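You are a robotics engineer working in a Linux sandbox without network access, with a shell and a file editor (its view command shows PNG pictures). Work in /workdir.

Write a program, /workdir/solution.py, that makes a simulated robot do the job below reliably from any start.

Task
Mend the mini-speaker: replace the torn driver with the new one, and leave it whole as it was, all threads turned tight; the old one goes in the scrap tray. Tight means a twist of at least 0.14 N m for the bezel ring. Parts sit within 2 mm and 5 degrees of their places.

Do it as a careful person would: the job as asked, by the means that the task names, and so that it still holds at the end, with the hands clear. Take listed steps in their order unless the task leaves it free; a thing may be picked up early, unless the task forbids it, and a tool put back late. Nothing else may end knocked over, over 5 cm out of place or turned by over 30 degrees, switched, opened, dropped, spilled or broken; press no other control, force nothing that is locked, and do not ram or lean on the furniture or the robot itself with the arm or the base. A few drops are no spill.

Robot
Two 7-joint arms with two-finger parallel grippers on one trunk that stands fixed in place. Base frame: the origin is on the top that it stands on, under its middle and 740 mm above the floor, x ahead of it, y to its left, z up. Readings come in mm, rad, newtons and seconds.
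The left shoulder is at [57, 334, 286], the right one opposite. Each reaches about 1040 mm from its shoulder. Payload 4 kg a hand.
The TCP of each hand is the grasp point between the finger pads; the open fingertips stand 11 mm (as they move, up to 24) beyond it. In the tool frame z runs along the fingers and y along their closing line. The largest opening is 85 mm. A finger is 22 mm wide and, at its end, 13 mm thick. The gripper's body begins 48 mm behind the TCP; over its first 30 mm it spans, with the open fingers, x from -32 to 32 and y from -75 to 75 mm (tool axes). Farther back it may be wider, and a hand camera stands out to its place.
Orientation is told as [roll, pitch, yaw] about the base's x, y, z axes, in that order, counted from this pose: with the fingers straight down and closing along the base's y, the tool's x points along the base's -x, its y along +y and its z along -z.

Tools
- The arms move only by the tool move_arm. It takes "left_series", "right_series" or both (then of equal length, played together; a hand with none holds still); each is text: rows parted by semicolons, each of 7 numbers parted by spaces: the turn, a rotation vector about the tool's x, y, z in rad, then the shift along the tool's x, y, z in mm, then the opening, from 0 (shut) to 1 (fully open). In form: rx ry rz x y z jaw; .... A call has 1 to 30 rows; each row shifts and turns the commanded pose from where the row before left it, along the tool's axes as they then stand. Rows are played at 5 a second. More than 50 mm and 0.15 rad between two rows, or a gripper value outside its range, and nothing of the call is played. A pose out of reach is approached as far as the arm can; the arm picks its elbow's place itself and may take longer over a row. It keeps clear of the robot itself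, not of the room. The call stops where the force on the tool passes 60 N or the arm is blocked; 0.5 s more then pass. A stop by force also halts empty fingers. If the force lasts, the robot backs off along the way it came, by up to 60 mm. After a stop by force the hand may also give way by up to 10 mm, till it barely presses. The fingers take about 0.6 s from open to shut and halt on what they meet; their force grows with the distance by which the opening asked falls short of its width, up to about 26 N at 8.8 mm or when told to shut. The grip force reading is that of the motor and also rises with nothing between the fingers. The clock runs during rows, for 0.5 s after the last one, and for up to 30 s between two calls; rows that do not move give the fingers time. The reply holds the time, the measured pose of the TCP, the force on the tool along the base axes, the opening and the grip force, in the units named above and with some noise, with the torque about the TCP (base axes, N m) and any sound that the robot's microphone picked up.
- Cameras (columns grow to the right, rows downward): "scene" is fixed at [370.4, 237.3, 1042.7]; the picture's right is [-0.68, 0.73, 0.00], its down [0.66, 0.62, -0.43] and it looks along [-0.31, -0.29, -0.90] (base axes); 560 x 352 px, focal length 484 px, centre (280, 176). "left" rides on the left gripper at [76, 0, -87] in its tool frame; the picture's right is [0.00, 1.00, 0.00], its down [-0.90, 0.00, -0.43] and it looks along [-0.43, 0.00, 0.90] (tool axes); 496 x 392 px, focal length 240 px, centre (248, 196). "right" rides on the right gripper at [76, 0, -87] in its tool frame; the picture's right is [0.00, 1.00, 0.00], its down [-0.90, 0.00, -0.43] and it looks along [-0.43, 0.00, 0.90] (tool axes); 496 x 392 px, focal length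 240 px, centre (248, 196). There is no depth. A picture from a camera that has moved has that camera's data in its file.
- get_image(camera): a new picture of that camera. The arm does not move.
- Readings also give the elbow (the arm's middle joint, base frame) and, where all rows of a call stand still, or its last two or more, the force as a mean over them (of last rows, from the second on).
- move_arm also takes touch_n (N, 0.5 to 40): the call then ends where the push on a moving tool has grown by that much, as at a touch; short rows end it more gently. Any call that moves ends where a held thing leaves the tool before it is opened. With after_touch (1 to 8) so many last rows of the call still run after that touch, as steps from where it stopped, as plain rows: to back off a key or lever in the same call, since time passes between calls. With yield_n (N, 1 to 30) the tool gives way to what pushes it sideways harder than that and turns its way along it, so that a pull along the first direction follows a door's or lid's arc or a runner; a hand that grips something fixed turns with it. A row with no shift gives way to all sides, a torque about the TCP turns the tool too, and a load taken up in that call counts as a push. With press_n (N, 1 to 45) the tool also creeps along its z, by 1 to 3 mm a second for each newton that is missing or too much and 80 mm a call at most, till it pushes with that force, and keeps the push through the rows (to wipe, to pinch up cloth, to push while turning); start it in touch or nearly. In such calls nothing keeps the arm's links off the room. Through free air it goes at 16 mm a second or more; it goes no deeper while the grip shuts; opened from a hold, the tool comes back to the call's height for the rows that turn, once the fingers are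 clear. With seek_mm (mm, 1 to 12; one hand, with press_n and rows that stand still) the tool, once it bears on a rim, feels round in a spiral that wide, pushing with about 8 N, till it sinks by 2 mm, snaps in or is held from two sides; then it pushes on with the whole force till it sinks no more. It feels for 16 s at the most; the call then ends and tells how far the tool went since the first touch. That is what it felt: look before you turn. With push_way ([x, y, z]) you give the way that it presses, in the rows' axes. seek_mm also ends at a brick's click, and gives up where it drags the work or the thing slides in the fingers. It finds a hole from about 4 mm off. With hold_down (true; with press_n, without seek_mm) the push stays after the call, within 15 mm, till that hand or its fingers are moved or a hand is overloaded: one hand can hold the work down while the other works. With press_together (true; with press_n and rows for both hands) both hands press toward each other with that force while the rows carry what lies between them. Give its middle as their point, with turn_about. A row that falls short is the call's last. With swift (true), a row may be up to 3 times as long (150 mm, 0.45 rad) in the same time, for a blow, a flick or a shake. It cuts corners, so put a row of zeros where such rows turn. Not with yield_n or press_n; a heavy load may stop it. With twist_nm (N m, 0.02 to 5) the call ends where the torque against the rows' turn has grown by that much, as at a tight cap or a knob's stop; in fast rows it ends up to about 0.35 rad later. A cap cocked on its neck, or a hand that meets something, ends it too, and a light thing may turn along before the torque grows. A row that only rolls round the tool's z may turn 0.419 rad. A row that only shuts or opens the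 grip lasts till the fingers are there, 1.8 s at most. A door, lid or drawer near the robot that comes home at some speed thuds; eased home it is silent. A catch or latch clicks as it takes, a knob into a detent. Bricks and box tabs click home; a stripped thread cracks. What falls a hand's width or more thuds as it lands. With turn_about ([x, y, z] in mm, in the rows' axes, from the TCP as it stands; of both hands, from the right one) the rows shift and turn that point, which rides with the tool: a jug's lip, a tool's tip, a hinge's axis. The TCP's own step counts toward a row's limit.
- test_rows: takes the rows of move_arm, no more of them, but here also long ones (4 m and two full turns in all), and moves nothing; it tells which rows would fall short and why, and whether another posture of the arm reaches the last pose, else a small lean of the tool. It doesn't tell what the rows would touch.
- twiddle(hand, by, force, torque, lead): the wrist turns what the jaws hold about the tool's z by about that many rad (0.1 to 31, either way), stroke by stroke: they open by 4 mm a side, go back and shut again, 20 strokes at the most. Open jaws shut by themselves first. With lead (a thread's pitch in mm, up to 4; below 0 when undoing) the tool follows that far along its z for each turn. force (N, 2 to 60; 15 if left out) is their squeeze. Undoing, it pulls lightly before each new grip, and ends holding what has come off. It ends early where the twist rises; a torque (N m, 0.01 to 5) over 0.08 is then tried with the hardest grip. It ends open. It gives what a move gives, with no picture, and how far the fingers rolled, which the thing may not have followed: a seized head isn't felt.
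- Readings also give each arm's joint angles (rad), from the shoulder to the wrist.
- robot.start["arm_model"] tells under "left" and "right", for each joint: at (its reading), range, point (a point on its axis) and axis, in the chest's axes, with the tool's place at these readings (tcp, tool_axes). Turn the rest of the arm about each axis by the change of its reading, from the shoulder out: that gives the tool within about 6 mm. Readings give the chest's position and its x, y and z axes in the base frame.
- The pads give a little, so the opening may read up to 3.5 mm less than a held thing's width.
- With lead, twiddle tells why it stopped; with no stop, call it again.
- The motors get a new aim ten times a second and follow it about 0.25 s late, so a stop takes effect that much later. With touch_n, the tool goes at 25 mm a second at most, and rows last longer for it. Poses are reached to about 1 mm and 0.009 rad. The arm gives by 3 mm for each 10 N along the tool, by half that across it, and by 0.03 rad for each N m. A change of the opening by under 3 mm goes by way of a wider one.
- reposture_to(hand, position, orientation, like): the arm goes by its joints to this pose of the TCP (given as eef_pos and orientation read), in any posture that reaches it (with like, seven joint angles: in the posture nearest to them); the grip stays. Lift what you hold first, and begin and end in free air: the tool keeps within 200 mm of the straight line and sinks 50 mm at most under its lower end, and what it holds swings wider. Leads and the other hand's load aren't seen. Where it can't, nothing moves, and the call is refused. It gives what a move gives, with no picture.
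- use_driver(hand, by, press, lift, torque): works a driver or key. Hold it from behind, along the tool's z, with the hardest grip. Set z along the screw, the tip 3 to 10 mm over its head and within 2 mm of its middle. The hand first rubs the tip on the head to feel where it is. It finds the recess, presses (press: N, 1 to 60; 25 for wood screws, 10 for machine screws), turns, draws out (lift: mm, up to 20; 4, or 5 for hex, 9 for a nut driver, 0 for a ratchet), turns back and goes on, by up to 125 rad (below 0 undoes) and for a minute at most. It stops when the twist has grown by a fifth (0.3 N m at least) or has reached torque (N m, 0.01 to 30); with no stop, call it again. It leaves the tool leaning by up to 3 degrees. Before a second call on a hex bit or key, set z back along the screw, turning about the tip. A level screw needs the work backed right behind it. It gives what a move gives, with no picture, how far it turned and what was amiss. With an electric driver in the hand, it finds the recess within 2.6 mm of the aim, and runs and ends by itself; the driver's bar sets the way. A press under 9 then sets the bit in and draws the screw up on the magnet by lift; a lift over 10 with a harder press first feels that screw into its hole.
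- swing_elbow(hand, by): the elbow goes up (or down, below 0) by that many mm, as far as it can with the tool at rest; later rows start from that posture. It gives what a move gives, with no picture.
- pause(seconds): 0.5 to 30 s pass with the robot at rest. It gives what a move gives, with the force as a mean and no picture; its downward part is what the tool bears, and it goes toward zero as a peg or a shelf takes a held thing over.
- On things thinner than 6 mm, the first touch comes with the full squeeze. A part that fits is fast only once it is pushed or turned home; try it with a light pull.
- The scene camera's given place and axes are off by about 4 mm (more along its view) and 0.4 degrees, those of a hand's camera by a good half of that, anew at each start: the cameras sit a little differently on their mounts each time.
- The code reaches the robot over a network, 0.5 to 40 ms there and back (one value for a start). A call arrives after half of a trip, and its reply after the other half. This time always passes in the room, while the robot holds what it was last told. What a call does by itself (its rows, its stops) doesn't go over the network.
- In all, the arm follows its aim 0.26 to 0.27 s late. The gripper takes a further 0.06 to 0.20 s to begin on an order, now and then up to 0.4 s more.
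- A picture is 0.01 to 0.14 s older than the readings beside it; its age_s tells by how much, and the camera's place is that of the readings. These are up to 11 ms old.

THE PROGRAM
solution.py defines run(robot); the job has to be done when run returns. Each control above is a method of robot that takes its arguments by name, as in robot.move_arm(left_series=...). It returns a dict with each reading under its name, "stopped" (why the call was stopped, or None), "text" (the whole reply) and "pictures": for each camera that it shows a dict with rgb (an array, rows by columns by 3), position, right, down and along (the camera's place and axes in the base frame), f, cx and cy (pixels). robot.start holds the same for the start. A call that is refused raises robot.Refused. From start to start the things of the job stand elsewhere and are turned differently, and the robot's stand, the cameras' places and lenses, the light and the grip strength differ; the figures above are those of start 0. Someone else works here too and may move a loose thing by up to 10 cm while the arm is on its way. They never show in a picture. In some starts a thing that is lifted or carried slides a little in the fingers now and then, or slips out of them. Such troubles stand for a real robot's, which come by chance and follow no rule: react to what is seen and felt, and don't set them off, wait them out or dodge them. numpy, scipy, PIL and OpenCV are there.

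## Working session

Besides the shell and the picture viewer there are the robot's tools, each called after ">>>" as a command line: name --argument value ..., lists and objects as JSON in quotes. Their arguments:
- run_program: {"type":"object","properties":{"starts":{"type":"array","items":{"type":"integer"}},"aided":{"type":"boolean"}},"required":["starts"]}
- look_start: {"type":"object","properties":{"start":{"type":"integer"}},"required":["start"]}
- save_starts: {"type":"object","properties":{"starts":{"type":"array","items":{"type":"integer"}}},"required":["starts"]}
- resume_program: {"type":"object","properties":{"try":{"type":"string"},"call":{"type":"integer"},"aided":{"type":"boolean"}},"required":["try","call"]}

Start 0 reads:
time: 0.0
left_eef_pos: [519.6, 313.1, 266.9]
left_orientation: [0.0, 0.0, 0.0]
left_wrist_force: [0.2, 0.0, 0.0]
left_moment: [0.01, 0.0, 0.0]
left_width: 85.3
left_gripper_force: 0.0
left_joint angles: [-0.648, 0.707, -1.262, 1.47, 0.672, 1.45, 2.52]
left_elbow: [267.4, 498.9, 613.0]
right_eef_pos: [371.9, -56.3, 341.5]
right_orientation: [0.0, 0.0, 0.0]
right_wrist_force: [-0.6, 0.0, 0.0]
right_moment: [0.02, -0.03, -0.01]
right_width: 85.0
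right_gripper_force: 0.1
right_joint angles: [0.588, 0.257, -0.173, 1.454, 0.044, 1.435, 2.381]
right_elbow: [150.2, -276.9, 693.5]
chest position: [0.0, 0.2, 285.8]
chest axes: [[1.0, -0.0002, 0.0], [0.0002, 1.0, 0.0], [0.0, 0.0, 1.0]]
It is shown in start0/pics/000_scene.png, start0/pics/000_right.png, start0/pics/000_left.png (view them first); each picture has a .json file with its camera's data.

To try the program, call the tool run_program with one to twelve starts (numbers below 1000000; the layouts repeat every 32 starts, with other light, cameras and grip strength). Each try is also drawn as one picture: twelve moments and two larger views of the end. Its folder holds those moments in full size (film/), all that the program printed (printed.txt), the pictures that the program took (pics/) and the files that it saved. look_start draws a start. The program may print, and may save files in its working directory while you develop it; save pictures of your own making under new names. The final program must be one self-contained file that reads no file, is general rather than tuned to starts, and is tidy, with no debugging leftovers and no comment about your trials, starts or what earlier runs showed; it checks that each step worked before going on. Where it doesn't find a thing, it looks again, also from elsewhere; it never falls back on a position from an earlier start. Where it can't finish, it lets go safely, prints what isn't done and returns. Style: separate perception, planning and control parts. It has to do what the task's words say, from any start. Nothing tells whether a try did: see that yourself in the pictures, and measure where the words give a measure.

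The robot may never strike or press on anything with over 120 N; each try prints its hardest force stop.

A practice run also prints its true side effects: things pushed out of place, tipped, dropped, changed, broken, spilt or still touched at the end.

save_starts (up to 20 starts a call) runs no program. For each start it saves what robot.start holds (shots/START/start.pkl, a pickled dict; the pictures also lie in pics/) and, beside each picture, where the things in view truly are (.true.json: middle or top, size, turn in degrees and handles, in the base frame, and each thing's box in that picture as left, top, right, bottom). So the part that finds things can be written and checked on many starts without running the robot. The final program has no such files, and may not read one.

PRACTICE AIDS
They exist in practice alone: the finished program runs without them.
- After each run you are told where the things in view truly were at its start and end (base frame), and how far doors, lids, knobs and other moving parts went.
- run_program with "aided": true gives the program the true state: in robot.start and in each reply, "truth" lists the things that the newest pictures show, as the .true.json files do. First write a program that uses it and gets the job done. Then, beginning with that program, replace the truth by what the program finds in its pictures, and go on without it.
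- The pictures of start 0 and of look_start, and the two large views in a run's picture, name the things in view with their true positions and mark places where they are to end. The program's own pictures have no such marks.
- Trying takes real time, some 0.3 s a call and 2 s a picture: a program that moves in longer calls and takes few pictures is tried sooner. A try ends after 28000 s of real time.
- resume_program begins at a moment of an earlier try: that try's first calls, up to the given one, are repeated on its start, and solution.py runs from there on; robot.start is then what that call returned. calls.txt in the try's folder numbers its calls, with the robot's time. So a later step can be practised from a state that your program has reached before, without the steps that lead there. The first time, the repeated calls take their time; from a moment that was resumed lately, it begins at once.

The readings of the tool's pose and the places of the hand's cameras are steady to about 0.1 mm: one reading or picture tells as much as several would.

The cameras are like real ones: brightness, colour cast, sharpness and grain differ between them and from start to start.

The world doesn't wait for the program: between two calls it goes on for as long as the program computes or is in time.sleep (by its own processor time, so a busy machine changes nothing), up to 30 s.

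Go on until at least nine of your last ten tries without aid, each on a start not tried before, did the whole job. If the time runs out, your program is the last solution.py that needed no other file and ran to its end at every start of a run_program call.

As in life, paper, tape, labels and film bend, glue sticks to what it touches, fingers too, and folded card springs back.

```bash
cd /workdir; ls -laR . | head -50; cat start0/pics/*.json; nproc; python3 -V
```

```text
.:
total 16
drwxr-xr-x  4 agent agent 4096 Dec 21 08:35 .
drwxr-xr-x 22 root  root  4096 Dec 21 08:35 ..
drwxr-xr-x  2 agent agent 4096 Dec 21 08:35 pics
drwxr-xr-x  3 agent agent 4096 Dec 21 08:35 start0

./pics:
total 8
drwxr-xr-x 2 agent agent 4096 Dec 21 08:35 .
drwxr-xr-x 4 agent agent 4096 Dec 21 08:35 ..

./start0:
total 12
drwxr-xr-x 3 agent agent 4096 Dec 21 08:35 .
drwxr-xr-x 4 agent agent 4096 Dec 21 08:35 ..
drwxr-xr-x 2 agent agent 4096 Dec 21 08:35 pics

./start0/pics:
total 656
drwxr-xr-x 2 agent agent   4096 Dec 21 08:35 .
drwxr-xr-x 3 agent agent   4096 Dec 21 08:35 ..
-rw-r--r-- 1 agent agent    194 Jan  1  1970 000_left.json
-rw-r--r-- 1 agent agent 187065 Jan  1  1970 000_left.png
-rw-r--r-- 1 agent agent    192 Jan  1  1970 000_right.json
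-rw-r--r-- 1 agent agent 192866 Jan  1  1970 000_right.png
-rw-r--r-- 1 agent agent    195 Jan  1  1970 000_scene.json
-rw-r--r-- 1 agent agent 265860 Jan  1  1970 000_scene.png
{"position": [444.1, 313.3, 353.9], "right": [0.0012, 1.0, -0.0001], "down": [0.9024, -0.0011, 0.4308], "along": [0.4308, -0.0007, -0.9024], "f": 239.6, "cx": 248.0, "cy": 196.0, "age_s": 0.023}{"position": [296.3, -55.7, 428.3], "right": [0.0013, 1.0, 0.0001], "down": [0.9026, -0.0012, 0.4304], "along": [0.4304, -0.0006, -0.9026], "f": 239.6, "cx": 248.0, "cy": 196.0, "age_s": 0.03}{"position": [370.4, 237.3, 1042.7], "right": [-0.6828, 0.7306, 0.0], "down": [0.661, 0.6177, -0.4261], "along": [-0.3113, -0.2909, -0.9047], "f": 483.6, "cx": 280.0, "cy": 176.0, "age_s": 0.061}2
Python 3.13.15
```

View /workdir/start0/pics/000_scene.png

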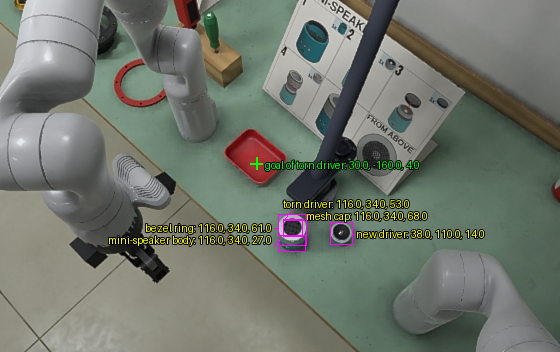

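View /workdir/start0/pics/000_right.png

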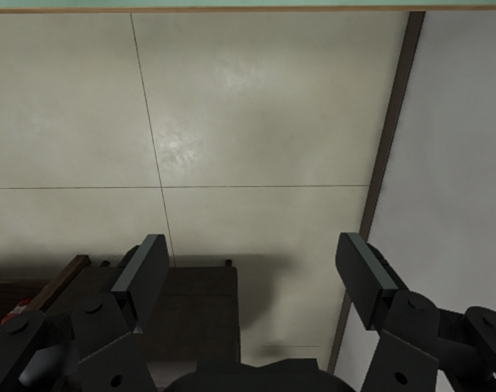

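View /workdir/start0/pics/000_left.png

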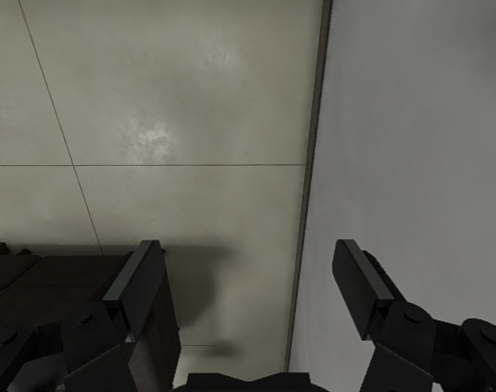

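>>> save_starts --starts '[0,1,2,3,4,5,6,7,8,9,10,11,12,13,14,15]'

```text
shots/0: start.pkl, pics/000_scene.true.json, pics/000_right.true.json, pics/000_left.true.json
shots/1: start.pkl, pics/000_scene.true.json, pics/000_right.true.json, pics/000_left.true.json
shots/2: start.pkl, pics/000_scene.true.json, pics/000_right.true.json, pics/000_left.true.json
shots/3: start.pkl, pics/000_scene.true.json, pics/000_right.true.json, pics/000_left.true.json
shots/4: start.pkl, pics/000_scene.true.json, pics/000_right.true.json, pics/000_left.true.json
shots/5: start.pkl, pics/000_scene.true.json, pics/000_right.true.json, pics/000_left.true.json
shots/6: start.pkl, pics/000_scene.true.json, pics/000_right.true.json, pics/000_left.true.json
shots/7: start.pkl, pics/000_scene.true.json, pics/000_right.true.json, pics/000_left.true.json
shots/8: start.pkl, pics/000_scene.true.json, pics/000_right.true.json, pics/000_left.true.json
shots/9: start.pkl, pics/000_scene.true.json, pics/000_right.true.json, pics/000_left.true.json
shots/10: start.pkl, pics/000_scene.true.json, pics/000_right.true.json, pics/000_left.true.json
shots/11: start.pkl, pics/000_scene.true.json, pics/000_right.true.json, pics/000_left.true.json
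shots/12: start.pkl, pics/000_scene.true.json, pics/000_right.true.json, pics/000_left.true.json
shots/13: start.pkl, pics/000_scene.true.json, pics/000_right.true.json, pics/000_left.true.json
shots/14: start.pkl, pics/000_scene.true.json, pics/000_right.true.json, pics/000_left.true.json
shots/15: start.pkl, pics/000_scene.true.json, pics/000_right.true.json, pics/000_left.true.json
```

>>> look_start --start 1

```text
time: 0.0
left_eef_pos: [429.2, 165.3, 299.1]
left_orientation: [0.0, 0.0, 0.0]
left_wrist_force: [0.4, -0.3, -0.5]
left_moment: [0.02, -0.01, 0.01]
left_width: 85.2
left_gripper_force: 0.1
left_joint angles: [-0.049, 0.304, -0.623, 1.587, 0.182, 1.311, 2.541]
left_elbow: [181.2, 343.3, 687.5]
right_eef_pos: [492.2, -230.7, 313.8]
right_orientation: [0.0, -0.002, 0.0]
right_wrist_force: [-0.5, 0.3, -0.7]
right_moment: [0.01, -0.02, -0.01]
right_width: 85.3
right_gripper_force: 0.0
right_joint angles: [-0.415, 0.518, -1.056, 1.415, 0.449, 1.463, 2.512]
right_elbow: [242.3, -420.7, 651.7]
chest position: [-0.1, 0.0, 285.9]
chest axes: [[1.0, -0.0002, 0.0], [0.0002, 1.0, 0.0], [0.0, 0.0, 1.0]]
pictures: runs/002_start1/pics/000_scene.png, runs/002_start1/pics/000_right.png, runs/002_start1/pics/000_left.png
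```

```bash
cd /workdir; ls shots/0 shots/0/pics; for i in 0 1 2 3; do cat shots/$i/pics/000_scene.true.json; echo; done; python3 -c "
import pickle
d=pickle.load(open('shots/0/start.pkl','rb'))
for k,v in d.items():
    if k=='pictures':
        for c,p in v.items(): print(c,{a:(b if a!='rgb' else b.shape) for a,b in p.items()})
    else: print(k,':',v)
"
```

```text
shots/0:
pics
start.pkl

shots/0/pics:
000_left.json
000_left.png
000_left.true.json
000_right.json
000_right.png
000_right.true.json
000_scene.json
000_scene.png
000_scene.true.json
{"time_s": 0.0, "things": [{"name": "mini-speaker body", "centre": [116.0, 34.0, 27.0], "size": [59.0, 59.0, 54.0], "yaw": 92.0, "tilt": 0, "foot_top_z": [0.0, 54.0], "box": [278, 235, 305, 251]}, {"name": "new driver", "centre": [38.0, 110.0, 14.0], "size": [47.0, 47.0, 27.0], "yaw": -72.0, "tilt": 0, "foot_top_z": [0.0, 27.0], "box": [330, 222, 352, 244]}, {"name": "mesh cap", "centre": [116.0, 34.0, 68.0], "size": [48.0, 48.0, 10.0], "yaw": 92.0, "tilt": 0, "foot_top_z": [63.0, 73.0], "box": [283, 219, 302, 236]}, {"name": "bezel ring", "centre": [116.0, 34.0, 61.0], "size": [59.0, 59.0, 30.0], "yaw": 92.0, "tilt": 0, "foot_top_z": [46.0, 76.0], "box": [278, 214, 306, 245]}, {"name": "torn driver", "centre": [116.0, 34.0, 53.0], "size": [47.0, 47.0, 27.0], "yaw": 92.0, "tilt": 0, "foot_top_z": [39.0, 66.0], "box": [283, 220, 302, 236]}, {"name": "can scrap", "top": [30.0, -160.0, 4.0], "size": [116.0, 86.0], "yaw": 90.0}]}
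{"time_s": 0.0, "things": [{"name": "mini-speaker body", "centre": [108.0, -10.0, 27.0], "size": [59.0, 59.0, 54.0], "yaw": 31.0, "tilt": 0, "foot_top_z": [0.0, 54.0], "box": [268, 232, 295, 248]}, {"name": "new driver", "centre": [7.0, 211.0, 14.0], "size": [47.0, 47.0, 27.0], "yaw": 72.0, "tilt": 0, "foot_top_z": [0.0, 27.0], "box": [380, 243, 403, 266]}, {"name": "mesh cap", "centre": [108.0, -10.0, 68.0], "size": [48.0, 48.0, 10.0], "yaw": 31.0, "tilt": 0, "foot_top_z": [63.0, 73.0], "box": [272, 215, 291, 232]}, {"name": "bezel ring", "centre": [108.0, -10.0, 61.0], "size": [59.0, 59.0, 30.0], "yaw": 31.0, "tilt": 0, "foot_top_z": [46.0, 76.0], "box": [267, 210, 295, 241]}, {"name": "torn driver", "centre": [108.0, -10.0, 53.0], "size": [47.0, 47.0, 27.0], "yaw": 31.0, "tilt": 0, "foot_top_z": [39.0, 66.0], "box": [272, 216, 291, 232]}, {"name": "can scrap", "top": [30.0, -160.0, 4.0], "size": [116.0, 86.0], "yaw": 90.0}]}
{"time_s": 0.0, "things": [{"name": "mini-speaker body", "centre": [152.0, -214.0, 27.0], "size": [59.0, 59.0, 54.0], "yaw": -71.0, "tilt": 0, "foot_top_z": [0.0, 54.0], "box": [325, 168, 349, 186]}, {"name": "new driver", "centre": [54.0, -155.0, 14.0], "size": [47.0, 47.0, 27.0], "yaw": -167.0, "tilt": 0, "foot_top_z": [0.0, 27.0], "box": [295, 197, 316, 218]}, {"name": "mesh cap", "centre": [152.0, -214.0, 68.0], "size": [48.0, 48.0, 10.0], "yaw": -71.0, "tilt": 0, "foot_top_z": [63.0, 73.0], "box": [332, 157, 350, 174]}, {"name": "bezel ring", "centre": [152.0, -214.0, 61.0], "size": [59.0, 59.0, 30.0], "yaw": -71.0, "tilt": 0, "foot_top_z": [46.0, 76.0], "box": [327, 153, 355, 181]}, {"name": "torn driver", "centre": [152.0, -214.0, 53.0], "size": [47.0, 47.0, 27.0], "yaw": -71.0, "tilt": 0, "foot_top_z": [39.0, 66.0], "box": [333, 158, 350,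 174]}, {"name": "can scrap", "top": [120.0, 110.0, 4.0], "size": [116.0, 86.0], "yaw": -90.0}, {"name": "leaflet", "centre": [422.0, -28.0, 133.0], "size": [420.0, 193.0, 265.0], "yaw": -71.0, "tilt": 0, "foot_top_z": [0.0, 265.0], "box": [185, 0, 381, 104]}, {"name": "lid", "centre": [550.0, -480.0, 153.0], "size": [66.0, 66.0, 46.0], "yaw": -70.0, "tilt": 0, "foot_top_z": [130.0, 176.0]}, {"name": "penetrating oil can", "centre": [550.0, -480.0, 81.0], "size": [66.0, 66.0, 162.0], "yaw": -70.0, "tilt": 0, "foot_top_z": [0.0, 162.0], "box": [454, 18, 476, 54]}, {"name": "scrap tray", "centre": [120.0, 110.0, 14.0], "size": [130.0, 100.0, 28.0], "yaw": -90.0, "tilt": 0, "foot_top_z": [0.0, 28.0], "box": [170, 132, 231, 181]}]}
{"time_s": 0.0, "things": [{"name": "mini-speaker body", "centre": [127.0, -137.0, 27.0], "size": [59.0, 59.0, 54.0], "yaw": -114.0, "tilt": 0, "foot_top_z": [0.0, 54.0], "box": [315, 234, 338, 252]}, {"name": "new driver", "centre": [214.0, -43.0, 14.0], "size": [47.0, 47.0, 27.0], "yaw": 87.0, "tilt": 0, "foot_top_z": [0.0, 27.0], "box": [294, 188, 312, 206]}, {"name": "mesh cap", "centre": [127.0, -137.0, 68.0], "size": [48.0, 48.0, 10.0], "yaw": -114.0, "tilt": 0, "foot_top_z": [63.0, 73.0], "box": [322, 224, 338, 240]}, {"name": "bezel ring", "centre": [127.0, -137.0, 61.0], "size": [59.0, 59.0, 30.0], "yaw": -114.0, "tilt": 0, "foot_top_z": [46.0, 76.0], "box": [317, 220, 342, 247]}, {"name": "torn driver", "centre": [127.0, -137.0, 53.0], "size": [47.0, 47.0, 27.0], "yaw": -114.0, "tilt": 0, "foot_top_z": [39.0, 66.0], "box": [322, 225, 337, 240]}, {"name": "can scrap", "top": [120.0, 110.0, 4.0], "size": [116.0, 86.0], "yaw": -90.0}, {"name": "lid", "centre": [550.0, -480.0, 153.0], "size": [66.0, 66.0, 46.0], "yaw": -70.0, "tilt": 0, "foot_top_z":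 [130.0, 176.0], "box": [497, 101, 532, 132]}, {"name": "leaflet", "centre": [445.0, 13.0, 133.0], "size": [420.0, 193.0, 265.0], "yaw": -106.0, "tilt": 0, "foot_top_z": [0.0, 265.0], "box": [234, 9, 410, 186]}, {"name": "penetrating oil can", "centre": [550.0, -480.0, 81.0], "size": [66.0, 66.0, 162.0], "yaw": -70.0, "tilt": 0, "foot_top_z": [0.0, 162.0], "box": [475, 115, 518, 156]}, {"name": "glue bottle", "centre": [550.0, 320.0, 88.0], "size": [66.0, 42.0, 175.0], "yaw": -90.0, "tilt": 0, "foot_top_z": [0.0, 175.0], "box": [213, 25, 238, 73]}]}
stopped : None
text : time: 0.0
left_eef_pos: [519.6, 313.1, 266.9]
left_orientation: [0.0, 0.0, 0.0]
left_wrist_force: [0.2, 0.0, 0.0]
left_moment: [0.01, 0.0, 0.0]
left_width: 85.3
left_gripper_force: 0.0
left_joint angles: [-0.648, 0.707, -1.262, 1.47, 0.672, 1.45, 2.52]
left_elbow: [267.4, 498.9, 613.0]
right_eef_pos: [371.9, -56.3, 341.5]
right_orientation: [0.0, 0.0, 0.0]
right_wrist_force: [-0.6, 0.0, 0.0]
right_moment: [0.02, -0.03, -0.01]
right_width: 85.0
right_gripper_force: 0.1
right_joint angles: [0.588, 0.257, -0.173, 1.454, 0.044, 1.435, 2.381]
right_elbow: [150.2, -276.9, 693.5]
chest position: [0.0, 0.2, 285.8]
chest axes: [[1.0, -0.0002, 0.0], [0.0002, 1.0, 0.0], [0.0, 0.0, 1.0]]
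time : 0.0
left_eef_pos : [519.6, 313.1, 266.9]
left_orientation : [0.0, 0.0, 0.0]
left_wrist_force : [0.2, 0.0, 0.0]
left_moment : [0.01, 0.0, 0.0]
left_width : 85.3
left_gripper_force : 0.0
left_joint angles : [-0.648, 0.707, -1.262, 1.47, 0.672, 1.45, 2.52]
left_elbow : [267.4, 498.9, 613.0]
right_eef_pos : [371.9, -56.3, 341.5]
right_orientation : [0.0, 0.0, 0.0]
right_wrist_force : [-0.6, 0.0, 0.0]
right_moment : [0.02, -0.03, -0.01]
right_width : 85.0
right_gripper_force : 0.1
right_joint angles : [0.588, 0.257, -0.173, 1.454, 0.044, 1.435, 2.381]
right_elbow : [150.2, -276.9, 693.5]
chest position : [0.0, 0.2, 285.8]
chest axes : [[1.0, -0.0002, 0.0], [0.0002, 1.0, 0.0], [0.0, 0.0, 1.0]]
scene {'position': array([ 370.4,  237.3, 1042.7]), 'right': array([-0.6828,  0.7306,  0.    ]), 'down': array([ 0.661 ,  0.6177, -0.4261]), 'along': array([-0.3113, -0.2909, -0.9047]), 'f': 483.6, 'cx': 280.0, 'cy': 176.0, 'age_s': 0.061, 'rgb': (352, 560, 3)}
right {'position': array([296.3, -55.7, 428.3]), 'right': array([1.3e-03, 1.0e+00, 1.0e-04]), 'down': array([ 0.9026, -0.0012,  0.4304]), 'along': array([ 4.304e-01, -6.000e-04, -9.026e-01]), 'f': 239.6, 'cx': 248.0, 'cy': 196.0, 'age_s': 0.03, 'rgb': (392, 496, 3)}
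left {'position': array([444.1, 313.3, 353.9]), 'right': array([ 1.2e-03,  1.0e+00, -1.0e-04]), 'down': array([ 0.9024, -0.0011,  0.4308]), 'along': array([ 4.308e-01, -7.000e-04, -9.024e-01]), 'f': 239.6, 'cx': 248.0, 'cy': 196.0, 'age_s': 0.023, 'rgb': (392, 496, 3)}
arm_model : {'left': {'at': [-0.64682, 0.70599, -1.2624, 1.46957, 0.6723, 1.45089, 2.51956], 'range': [[-3.05433, 3.05433], [-2.19911, 2.19911], [-3.05433, 3.05433], [0.03491, 2.53073], [-3.05433, 3.05433], [-2.04204, 2.04204], [-3.05433, 3.05433]], 'point': [[60.0, 330.0, -128.3], [56.8, 334.3, 0.0], [161.8, 421.6, 160.1], [268.3, 499.6, 324.1], [433.9, 374.7, 303.3], [519.3, 313.3, 290.7], [519.3, 313.1, 123.2]], 'axis': [[0.0, 0.0, -1.0], [-0.6027, 0.798, 0.0], [0.5178, 0.391, 0.7609], [0.3956, 0.6792, -0.6182], [0.807, -0.5784, -0.119], [0.5825, 0.8128, 0.0002], [0.0006, -0.0002, -1.0]], 'slides': [False, False, False, False, False, False, False], 'tcp': [519.4, 313.1, -18.8], 'tool_axes': [[-1.0, -0.0002, -0.0006], [-0.0002, 1.0, -0.0002], [0.0006, -0.0002, -1.0]]}, 'right': {'at': [0.58818, 0.25639, -0.17209, 1.45386, 0.04381, 1.43501, 2.38063], 'range': [[-3.05433, 3.05433], [-2.19911, 2.19911], [-3.05433, 3.05433], [0.03491, 2.53073], [-3.05433, 3.05433], [-2.04204, 2.04204], [-3.05433, 3.05433]], 'point': [[60.0, -330.0, -128.3], [63.0, -334.5, 0.0], [110.9, -310.2, 203.5], [150.9, -275.9, 407.3], [296.1, -128.9, 379.4], [372.0, -56.4, 365.1], [371.9, -56.3, 197.7]], 'axis': [[0.0, 0.0, 1.0], [-0.5549, 0.8319, 0.0], [-0.2109, -0.1407, -0.9673], [-0.6846, 0.7277, 0.0434], [-0.7176, -0.6832, 0.1352], [-0.6895, 0.7243, 0.0], [-0.0001, -0.0001, 1.0]], 'slides': [False, False, False, False, False, False, False], 'tcp': [371.9, -56.3, 55.6], 'tool_axes': [[-1.0, 0.0001, -0.0001], [0.0001, 1.0, 0.0001],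 [0.0001, 0.0001, -1.0]]}}
```

View /workdir/runs/002_start1/pics/000_scene.png

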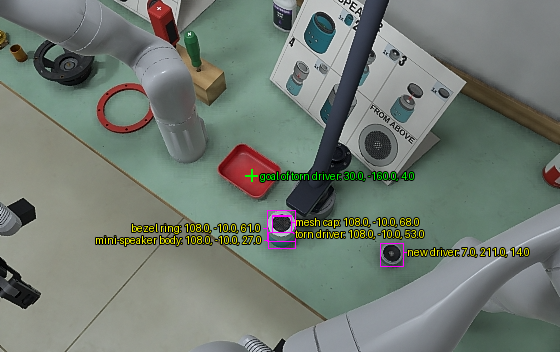

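```bash
cd /workdir; mkdir -p dev; cat > dev/mont.py <<'E'
import sys,cv2,numpy as np
def mont(files,out,cols=3,scale=1.0,labels=None):
    ims=[cv2.imread(f) if isinstance(f,str) else f for f in files]
    if scale!=1: ims=[cv2.resize(i,None,fx=scale,fy=scale,interpolation=cv2.INTER_CUBIC) for i in ims]
    h=max(i.shape[0] for i in ims);w=max(i.shape[1] for i in ims)
    rows=(len(ims)+cols-1)//cols
    M=np.zeros((rows*h,cols*w,3),np.uint8)
    for k,i in enumerate(ims):
        r,c=divmod(k,cols);M[r*h:r*h+i.shape[0],c*w:c*w+i.shape[1]]=i
        l=labels[k] if labels else str(k)
        cv2.putText(M,str(l),(c*w+4,r*h+16),0,.55,(0,255,255),2)
    cv2.imwrite(out,M)
if __name__=='__main__':
    mont(sys.argv[4:],sys.argv[1],int(sys.argv[2]),float(sys.argv[3]),[f.split('/')[-1] for f in sys.argv[4:]])
E
python3 - <<'E'
import sys; sys.path.insert(0,'dev')
from mont import mont
mont([f'shots/{i}/pics/000_scene.png' for i in range(9)],'dev/m1.png',3,1,list(range(9)))
mont([f'shots/{i}/pics/000_scene.png' for i in range(9,16)],'dev/m2.png',3,1,list(range(9,16)))
E
```

```text
(no output)
```

View /workdir/dev/m1.png

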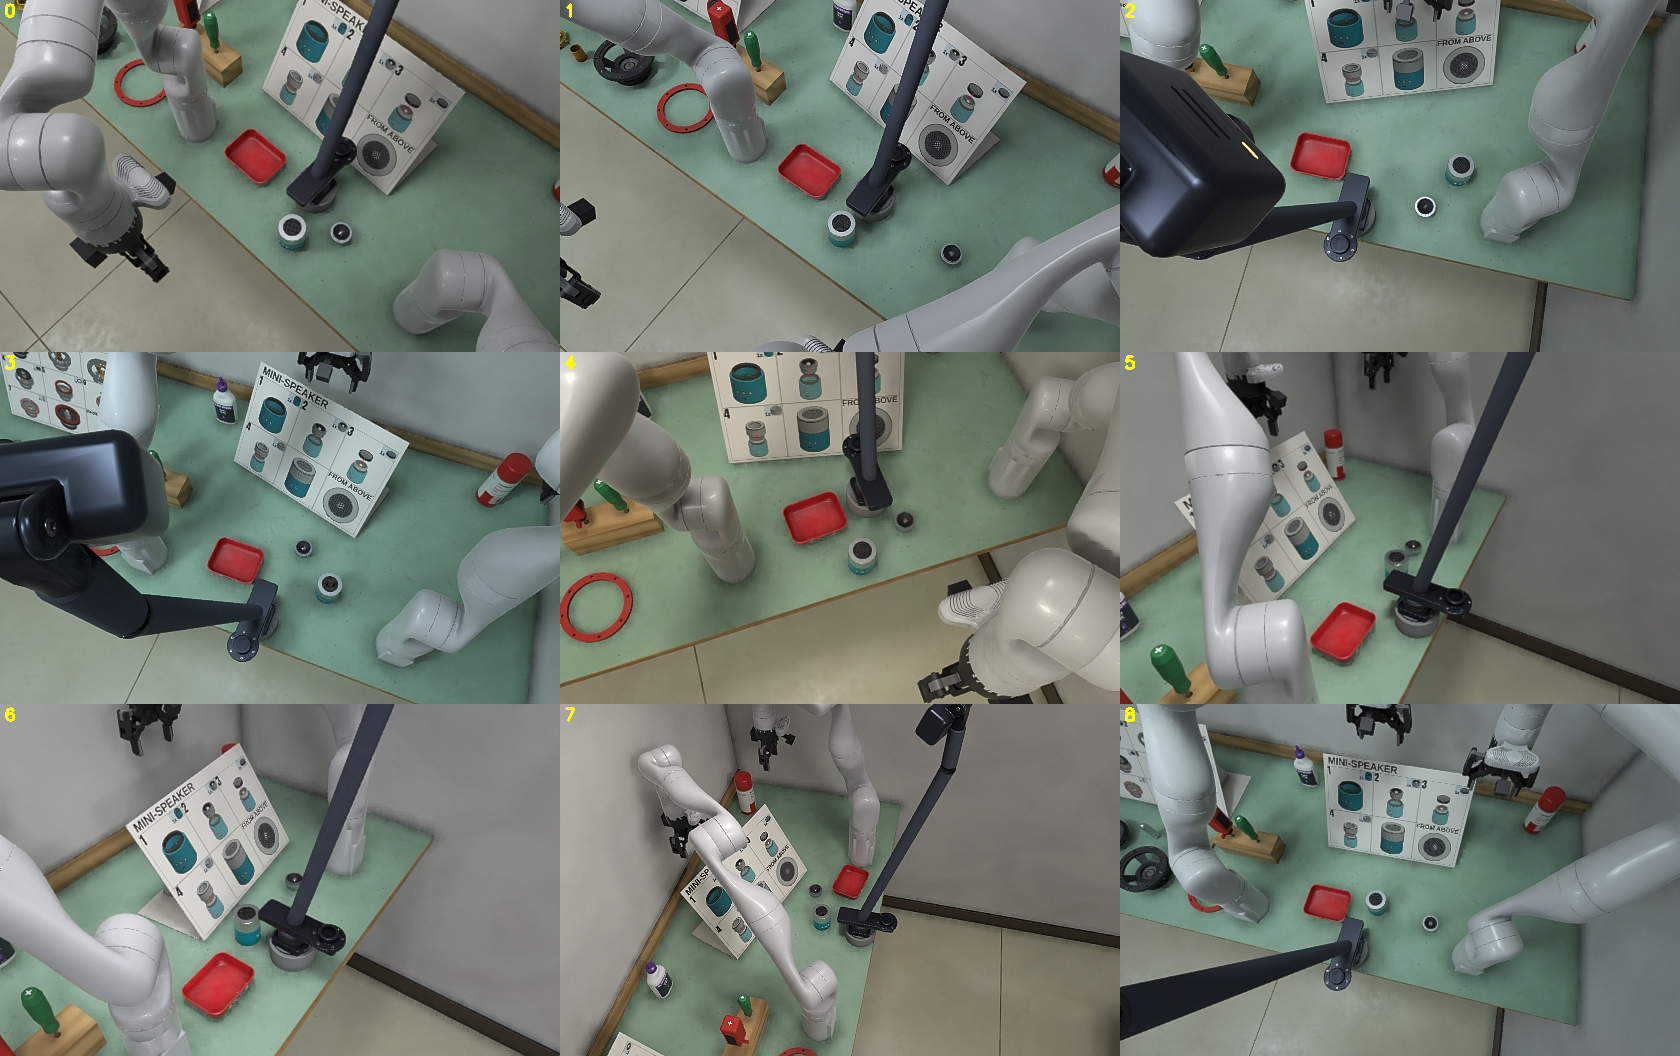

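View /workdir/dev/m2.png

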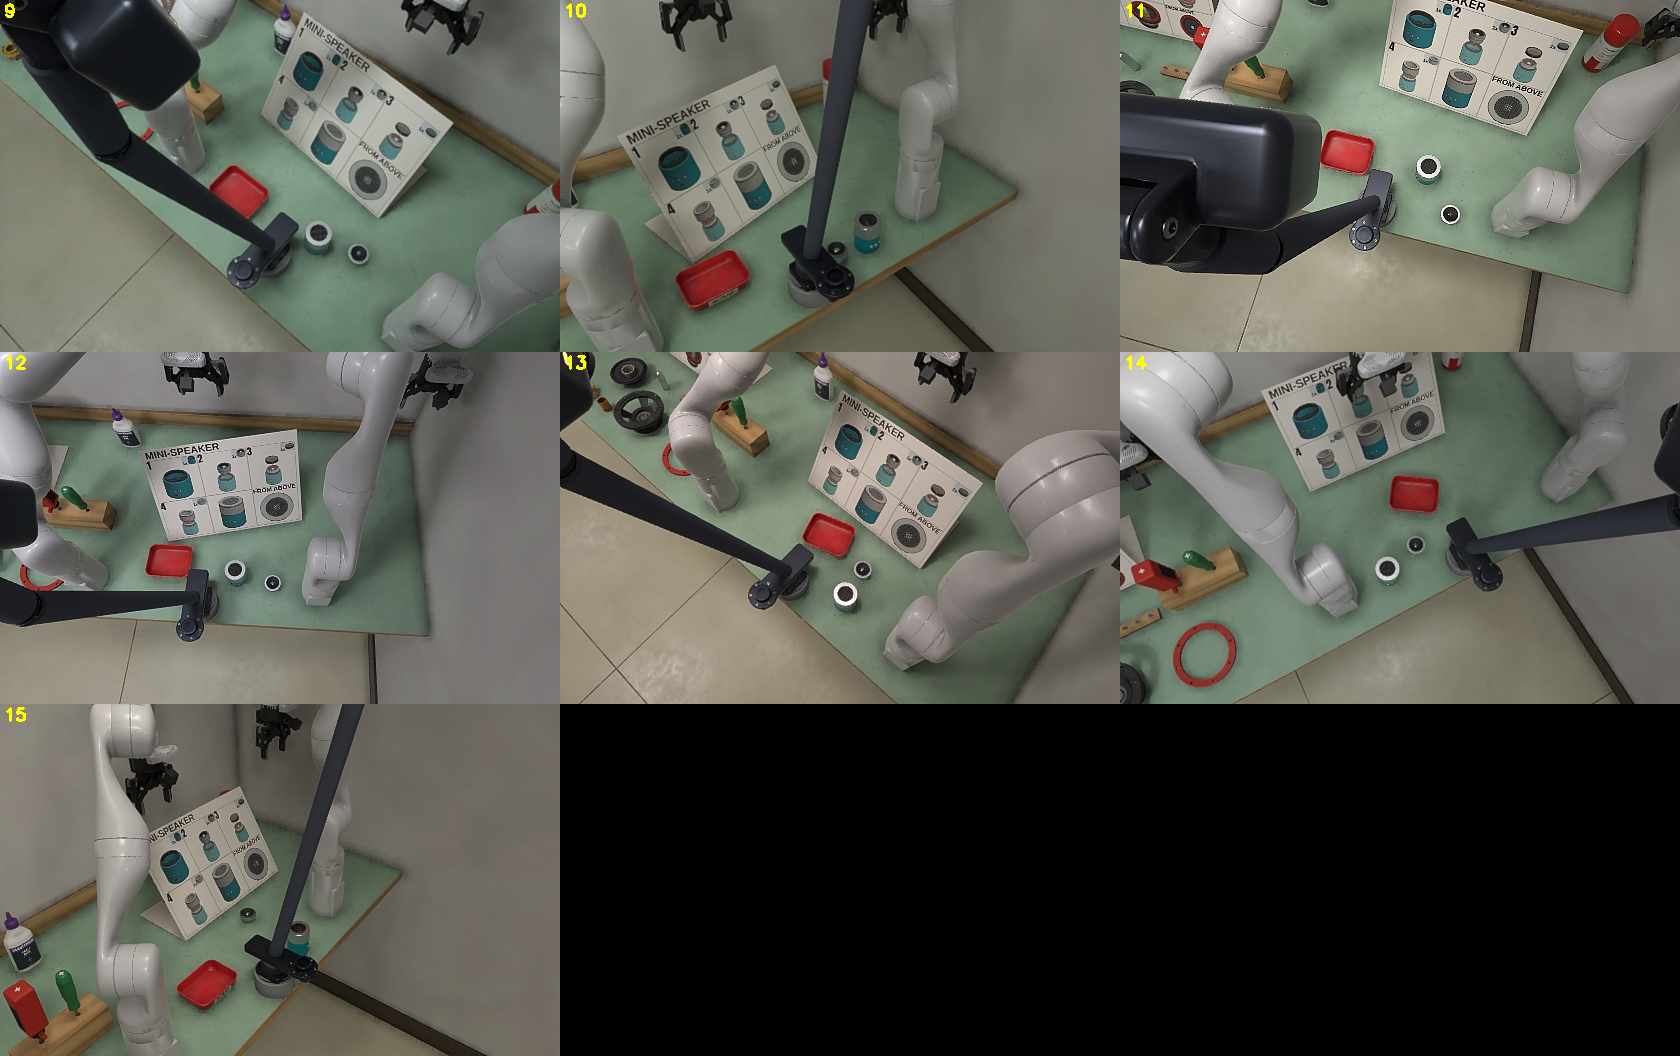

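>>> save_starts --starts '[16,17,18,19,20,21,22,23,24,25,26,27,28,29,30,31]'

```text
shots/16: start.pkl, pics/000_scene.true.json, pics/000_right.true.json, pics/000_left.true.json
shots/17: start.pkl, pics/000_scene.true.json, pics/000_right.true.json, pics/000_left.true.json
shots/18: start.pkl, pics/000_scene.true.json, pics/000_right.true.json, pics/000_left.true.json
shots/19: start.pkl, pics/000_scene.true.json, pics/000_right.true.json, pics/000_left.true.json
shots/20: start.pkl, pics/000_scene.true.json, pics/000_right.true.json, pics/000_left.true.json
shots/21: start.pkl, pics/000_scene.true.json, pics/000_right.true.json, pics/000_left.true.json
shots/22: start.pkl, pics/000_scene.true.json, pics/000_right.true.json, pics/000_left.true.json
shots/23: start.pkl, pics/000_scene.true.json, pics/000_right.true.json, pics/000_left.true.json
shots/24: start.pkl, pics/000_scene.true.json, pics/000_right.true.json, pics/000_left.true.json
shots/25: start.pkl, pics/000_scene.true.json, pics/000_right.true.json, pics/000_left.true.json
shots/26: start.pkl, pics/000_scene.true.json, pics/000_right.true.json, pics/000_left.true.json
shots/27: start.pkl, pics/000_scene.true.json, pics/000_right.true.json, pics/000_left.true.json
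shots/28: start.pkl, pics/000_scene.true.json, pics/000_right.true.json, pics/000_left.true.json
shots/29: start.pkl, pics/000_scene.true.json, pics/000_right.true.json, pics/000_left.true.json
shots/30: start.pkl, pics/000_scene.true.json, pics/000_right.true.json, pics/000_left.true.json
shots/31: start.pkl, pics/000_scene.true.json, pics/000_right.true.json, pics/000_left.true.json
```

```bash
cd /workdir; python3 - <<'E'
import sys,json,pickle; sys.path.insert(0,'dev')
import numpy as np
from mont import mont
mont([f'shots/{i}/pics/000_scene.png' for i in range(16,25)],'dev/m1.png',3,1,list(range(16,25)))
mont([f'shots/{i}/pics/000_scene.png' for i in range(25,32)],'dev/m2.png',3,1,list(range(25,32)))
for i in range(32):
    T={}
    for c in ('scene','left','right'):
        for t in json.load(open(f'shots/{i}/pics/000_{c}.true.json'))['things']: T[t['name']]=t
    d=pickle.load(open(f'shots/{i}/start.pkl','rb'))
    g=lambda n:(T[n].get('centre',T[n].get('top'))[:2]+[T[n]['yaw']]) if n in T else None
    f=lambda a: None if a is None else [int(x) for x in a]
    print(i,'body',f(g('mini-speaker body')),'new',f(g('new driver')),'tray',f(g('can scrap')),'leaf',f(g('leaflet')),'L',f(d['left_eef_pos']),'R',f(d['right_eef_pos']),'cam',f(d['pictures']['scene']['position']), int(d['pictures']['scene']['f']),int(d['pictures']['left']['f']), d['pictures']['left']['rgb'].shape[:2], f(d['arm_model']['left']['point'][0]), T['mini-speaker body']['size'] if 'mini-speaker body' in T else None)
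E
```

```text
0 body [116, 34, 92] new [38, 110, -72] tray [30, -160, 90] leaf None L [519, 313, 266] R [371, -56, 341] cam [370, 237, 1042] 483 239 (392, 496) [60, 330, -128] [59.0, 59.0, 54.0]
1 body [108, -10, 31] new [7, 211, 72] tray [30, -160, 90] leaf None L [429, 165, 299] R [492, -230, 313] cam [397, 197, 1023] 481 239 (392, 496) [60, 330, -128] [59.0, 59.0, 54.0]
2 body [152, -214, -71] new [54, -155, -167] tray [120, 110, -90] leaf [422, -28, -71] L [372, -51, 282] R [423, -462, 360] cam [-183, -146, 1054] 458 239 (392, 496) [60, 330, -128] [59.0, 59.0, 54.0]
3 body [127, -137, -114] new [214, -43, 87] tray [120, 110, -90] leaf [445, 13, -106] L [459, -2, 361] R [363, -525, 315] cam [-179, -123, 1028] 410 239 (392, 496) [60, 330, -128] [59.0, 59.0, 54.0]
4 body [145, -67, 76] new [88, 56, 126] tray [18, -133, 94] leaf None L [458, -44, 361] R [399, -560, 320] cam [488, -226, 1001] 483 239 (392, 496) [60, 330, -128] [59.0, 59.0, 54.0]
5 body [101, -96, -124] new [110, -213, -146] tray [120, 110, -90] leaf [422, -56, -88] L [453, -77, 318] R [391, -543, 344] cam [-203, 499, 658] 361 239 (392, 496) [60, 330, -128] [59.0, 59.0, 54.0]
6 body [109, 17, -72] new [116, -184, 8] tray [70, 160, -90] leaf [297, -112, -83] L [509, 317, 266] R [448, -102, 325] cam [-328, 525, 760] 449 239 (392, 496) [60, 330, -128] [59.0, 59.0, 54.0]
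7 body [133, -14, -141] new [185, -131, 139] tray [71, -194, -102] leaf [393, -51, -107] L [542, -33, 284] R [421, -464, 286] cam [-106, 833, 1392] 483 239 (392, 496) [60, 330, -128] [59.0, 59.0, 54.0]
8 body [149, -36, -46] new [130, -205, 173] tray [120, 110, -90] leaf [418, -31, -87] L [459, 13, 361] R [374, -266, 355] cam [-108, -166, 926] 312 239 (392, 496) [60, 330, -128] [59.0, 59.0, 54.0]
9 body [95, -63, -97] new [131, -156, -70] tray [70, 160, -90] leaf [357, 58, -96] L [458, -28, 361] R [385, -479, 300] cam [-211, -204, 1020] 447 239 (392, 496) [60, 330, -128] [59.0, 59.0, 54.0]
10 body [29, -160, -88] new [38, -84, 87] tray [120, 160, -90] leaf [344, -1, -75] L [459, -19, 361] R [385, -494, 301] cam [-477, 265, 731] 433 239 (392, 496) [60, 330, -128] [59.0, 59.0, 54.0]
11 body [120, -103, -146] new [28, -183, 76] tray [120, 110, -90] leaf [404, -137, -96] L [540, -53, 320] R [433, -526, 273] cam [-158, -96, 1024] 403 239 (392, 496) [60, 330, -128] [59.0, 59.0, 54.0]
12 body [88, -94, -96] new [70, -200, -98] tray [120, 110, -90] leaf [329, -54, -77] L [459, -2, 361] R [456, -549, 350] cam [-215, -235, 1068] 370 239 (392, 496) [60, 330, -128] [59.0, 59.0, 54.0]
13 body [55, -143, -21] new [147, -126, 128] tray [165, 10, 107] leaf [354, -32, -91] L [543, -18, 294] R [370, -496, 345] cam [-145, -290, 989] 382 239 (392, 496) [60, 330, -128] [59.0, 59.0, 54.0]
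14 body [52, 196, -96] new [83, 99, 75] tray [210, 35, 56] leaf [428, 950, -90] L [425, 543, 263] R [371, 61, 296] cam [-150, 272, 1041] 412 239 (392, 496) [60, 330, -128] [59.0, 59.0, 54.0]
15 body [21, -133, -55] new [207, -151, 166] tray [120, 110, -90] leaf [376, -189, -91] L [452, -82, 323] R [369, -500, 358] cam [-496, 665, 903] 483 239 (392, 496) [60, 330, -128] [59.0, 59.0, 54.0]
16 body [91, -180, -43] new [203, -154, 168] tray [120, 110, -90] leaf [403, -131, -89] L [372, -49, 342] R [259, -379, 336] cam [-261, 339, 734] 376 239 (392, 496) [60, 330, -128] [59.0, 59.0, 54.0]
17 body [14, -137, -117] new [210, -251, -60] tray [138, -104, 0] leaf [415, 0, -91] L [459, -24, 361] R [402, -480, 360] cam [-108, -22, 798] 282 239 (392, 496) [60, 330, -128] [59.0, 59.0, 54.0]
18 body [91, -70, -94] new [42, -217, -85] tray [120, 160, -90] leaf [400, 6, -90] L [459, -4, 361] R [342, -492, 304] cam [-123, -205, 1029] 320 239 (392, 496) [60, 330, -128] [59.0, 59.0, 54.0]
19 body [12, -126, -77] new [248, -244, 71] tray [120, 110, -90] leaf [373, 39, -73] L [458, -31, 361] R [427, -532, 361] cam [-159, -175, 1095] 331 239 (392, 496) [60, 330, -128] [59.0, 59.0, 54.0]
20 body [6, 189, -78] new [222, -86, 116] tray [182, 121, -38] leaf [453, 134, -80] L [425, 494, 280] R [371, 61, 288] cam [-93, 81, 1077] 381 239 (392, 496) [60, 330, -128] [59.0, 59.0, 54.0]
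21 body [205, -164, -49] new [21, -218, 81] tray [120, 110, -90] leaf [428, -89, -107] L [451, -88, 311] R [380, -451, 337] cam [-610, 1525, 1321] 483 239 (392, 496) [60, 330, -128] [59.0, 59.0, 54.0]
22 body [100, 11, 13] new [82, 175, 26] tray [30, -160, 90] leaf None L [479, 256, 265] R [368, -74, 349] cam [331, -39, 1039] 474 239 (392, 496) [60, 330, -128] [59.0, 59.0, 54.0]
23 body [113, -10, -87] new None tray [162, 137, 116] leaf [413, 214, -83] L [409, 209, 288] R [417, -192, 311] cam [-1071, 1442, 1232] 483 239 (392, 496) [60, 330, -128] [59.0, 59.0, 54.0]
24 body [33, 123, 89] new [114, 133, 84] tray [30, -160, 90] leaf None L [364, 509, 361] R [373, 44, 357] cam [307, 17, 1092] 483 239 (392, 496) [60, 330, -128] [59.0, 59.0, 54.0]
25 body [86, 85, 57] new [11, 210, -167] tray [30, -160, 90] leaf None L [435, 451, 321] R [375, 22, 355] cam [462, 179, 1404] 483 239 (392, 496) [60, 330, -128] [59.0, 59.0, 54.0]
26 body None new [108, -46, -49] tray [70, 160, -90] leaf [359, -95, -93] L [458, -34, 361] R [419, -466, 272] cam [-393, 593, 405] 461 239 (392, 496) [60, 330, -128] None
27 body None new [155, -85, 83] tray [120, 110, -90] leaf [350, -96, -86] L [373, -46, 277] R [454, -533, 254] cam [-419, 568, 1054] 483 239 (392, 496) [60, 330, -128] None
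28 body [127, -28, -131] new [30, -98, 147] tray [70, 160, -90] leaf [387, 56, -106] L [447, 107, 321] R [455, -296, 304] cam [-164, 179, 1001] 303 239 (392, 496) [60, 330, -128] [59.0, 59.0, 54.0]
29 body [91, -92, -37] new [43, -234, -118] tray [70, 160, -90] leaf [346, -131, -107] L [458, -35, 361] R [403, -479, 297] cam [-175, 527, 765] 362 239 (392, 496) [60, 330, -128] [59.0, 59.0, 54.0]
30 body [120, -150, -152] new [115, 9, 109] tray [120, 160, -90] leaf [413, 24, -82] L [459, 0, 361] R [331, -491, 266] cam [-123, 461, 731] 354 239 (392, 496) [60, 330, -128] [59.0, 59.0, 54.0]
31 body [94, -169, -72] new [183, -157, -165] tray [120, 110, -90] leaf [390, 51, -96] L [543, -1, 292] R [420, -536, 251] cam [-135, -54, 1016] 353 239 (392, 496) [60, 330, -128] [59.0, 59.0, 54.0]
```

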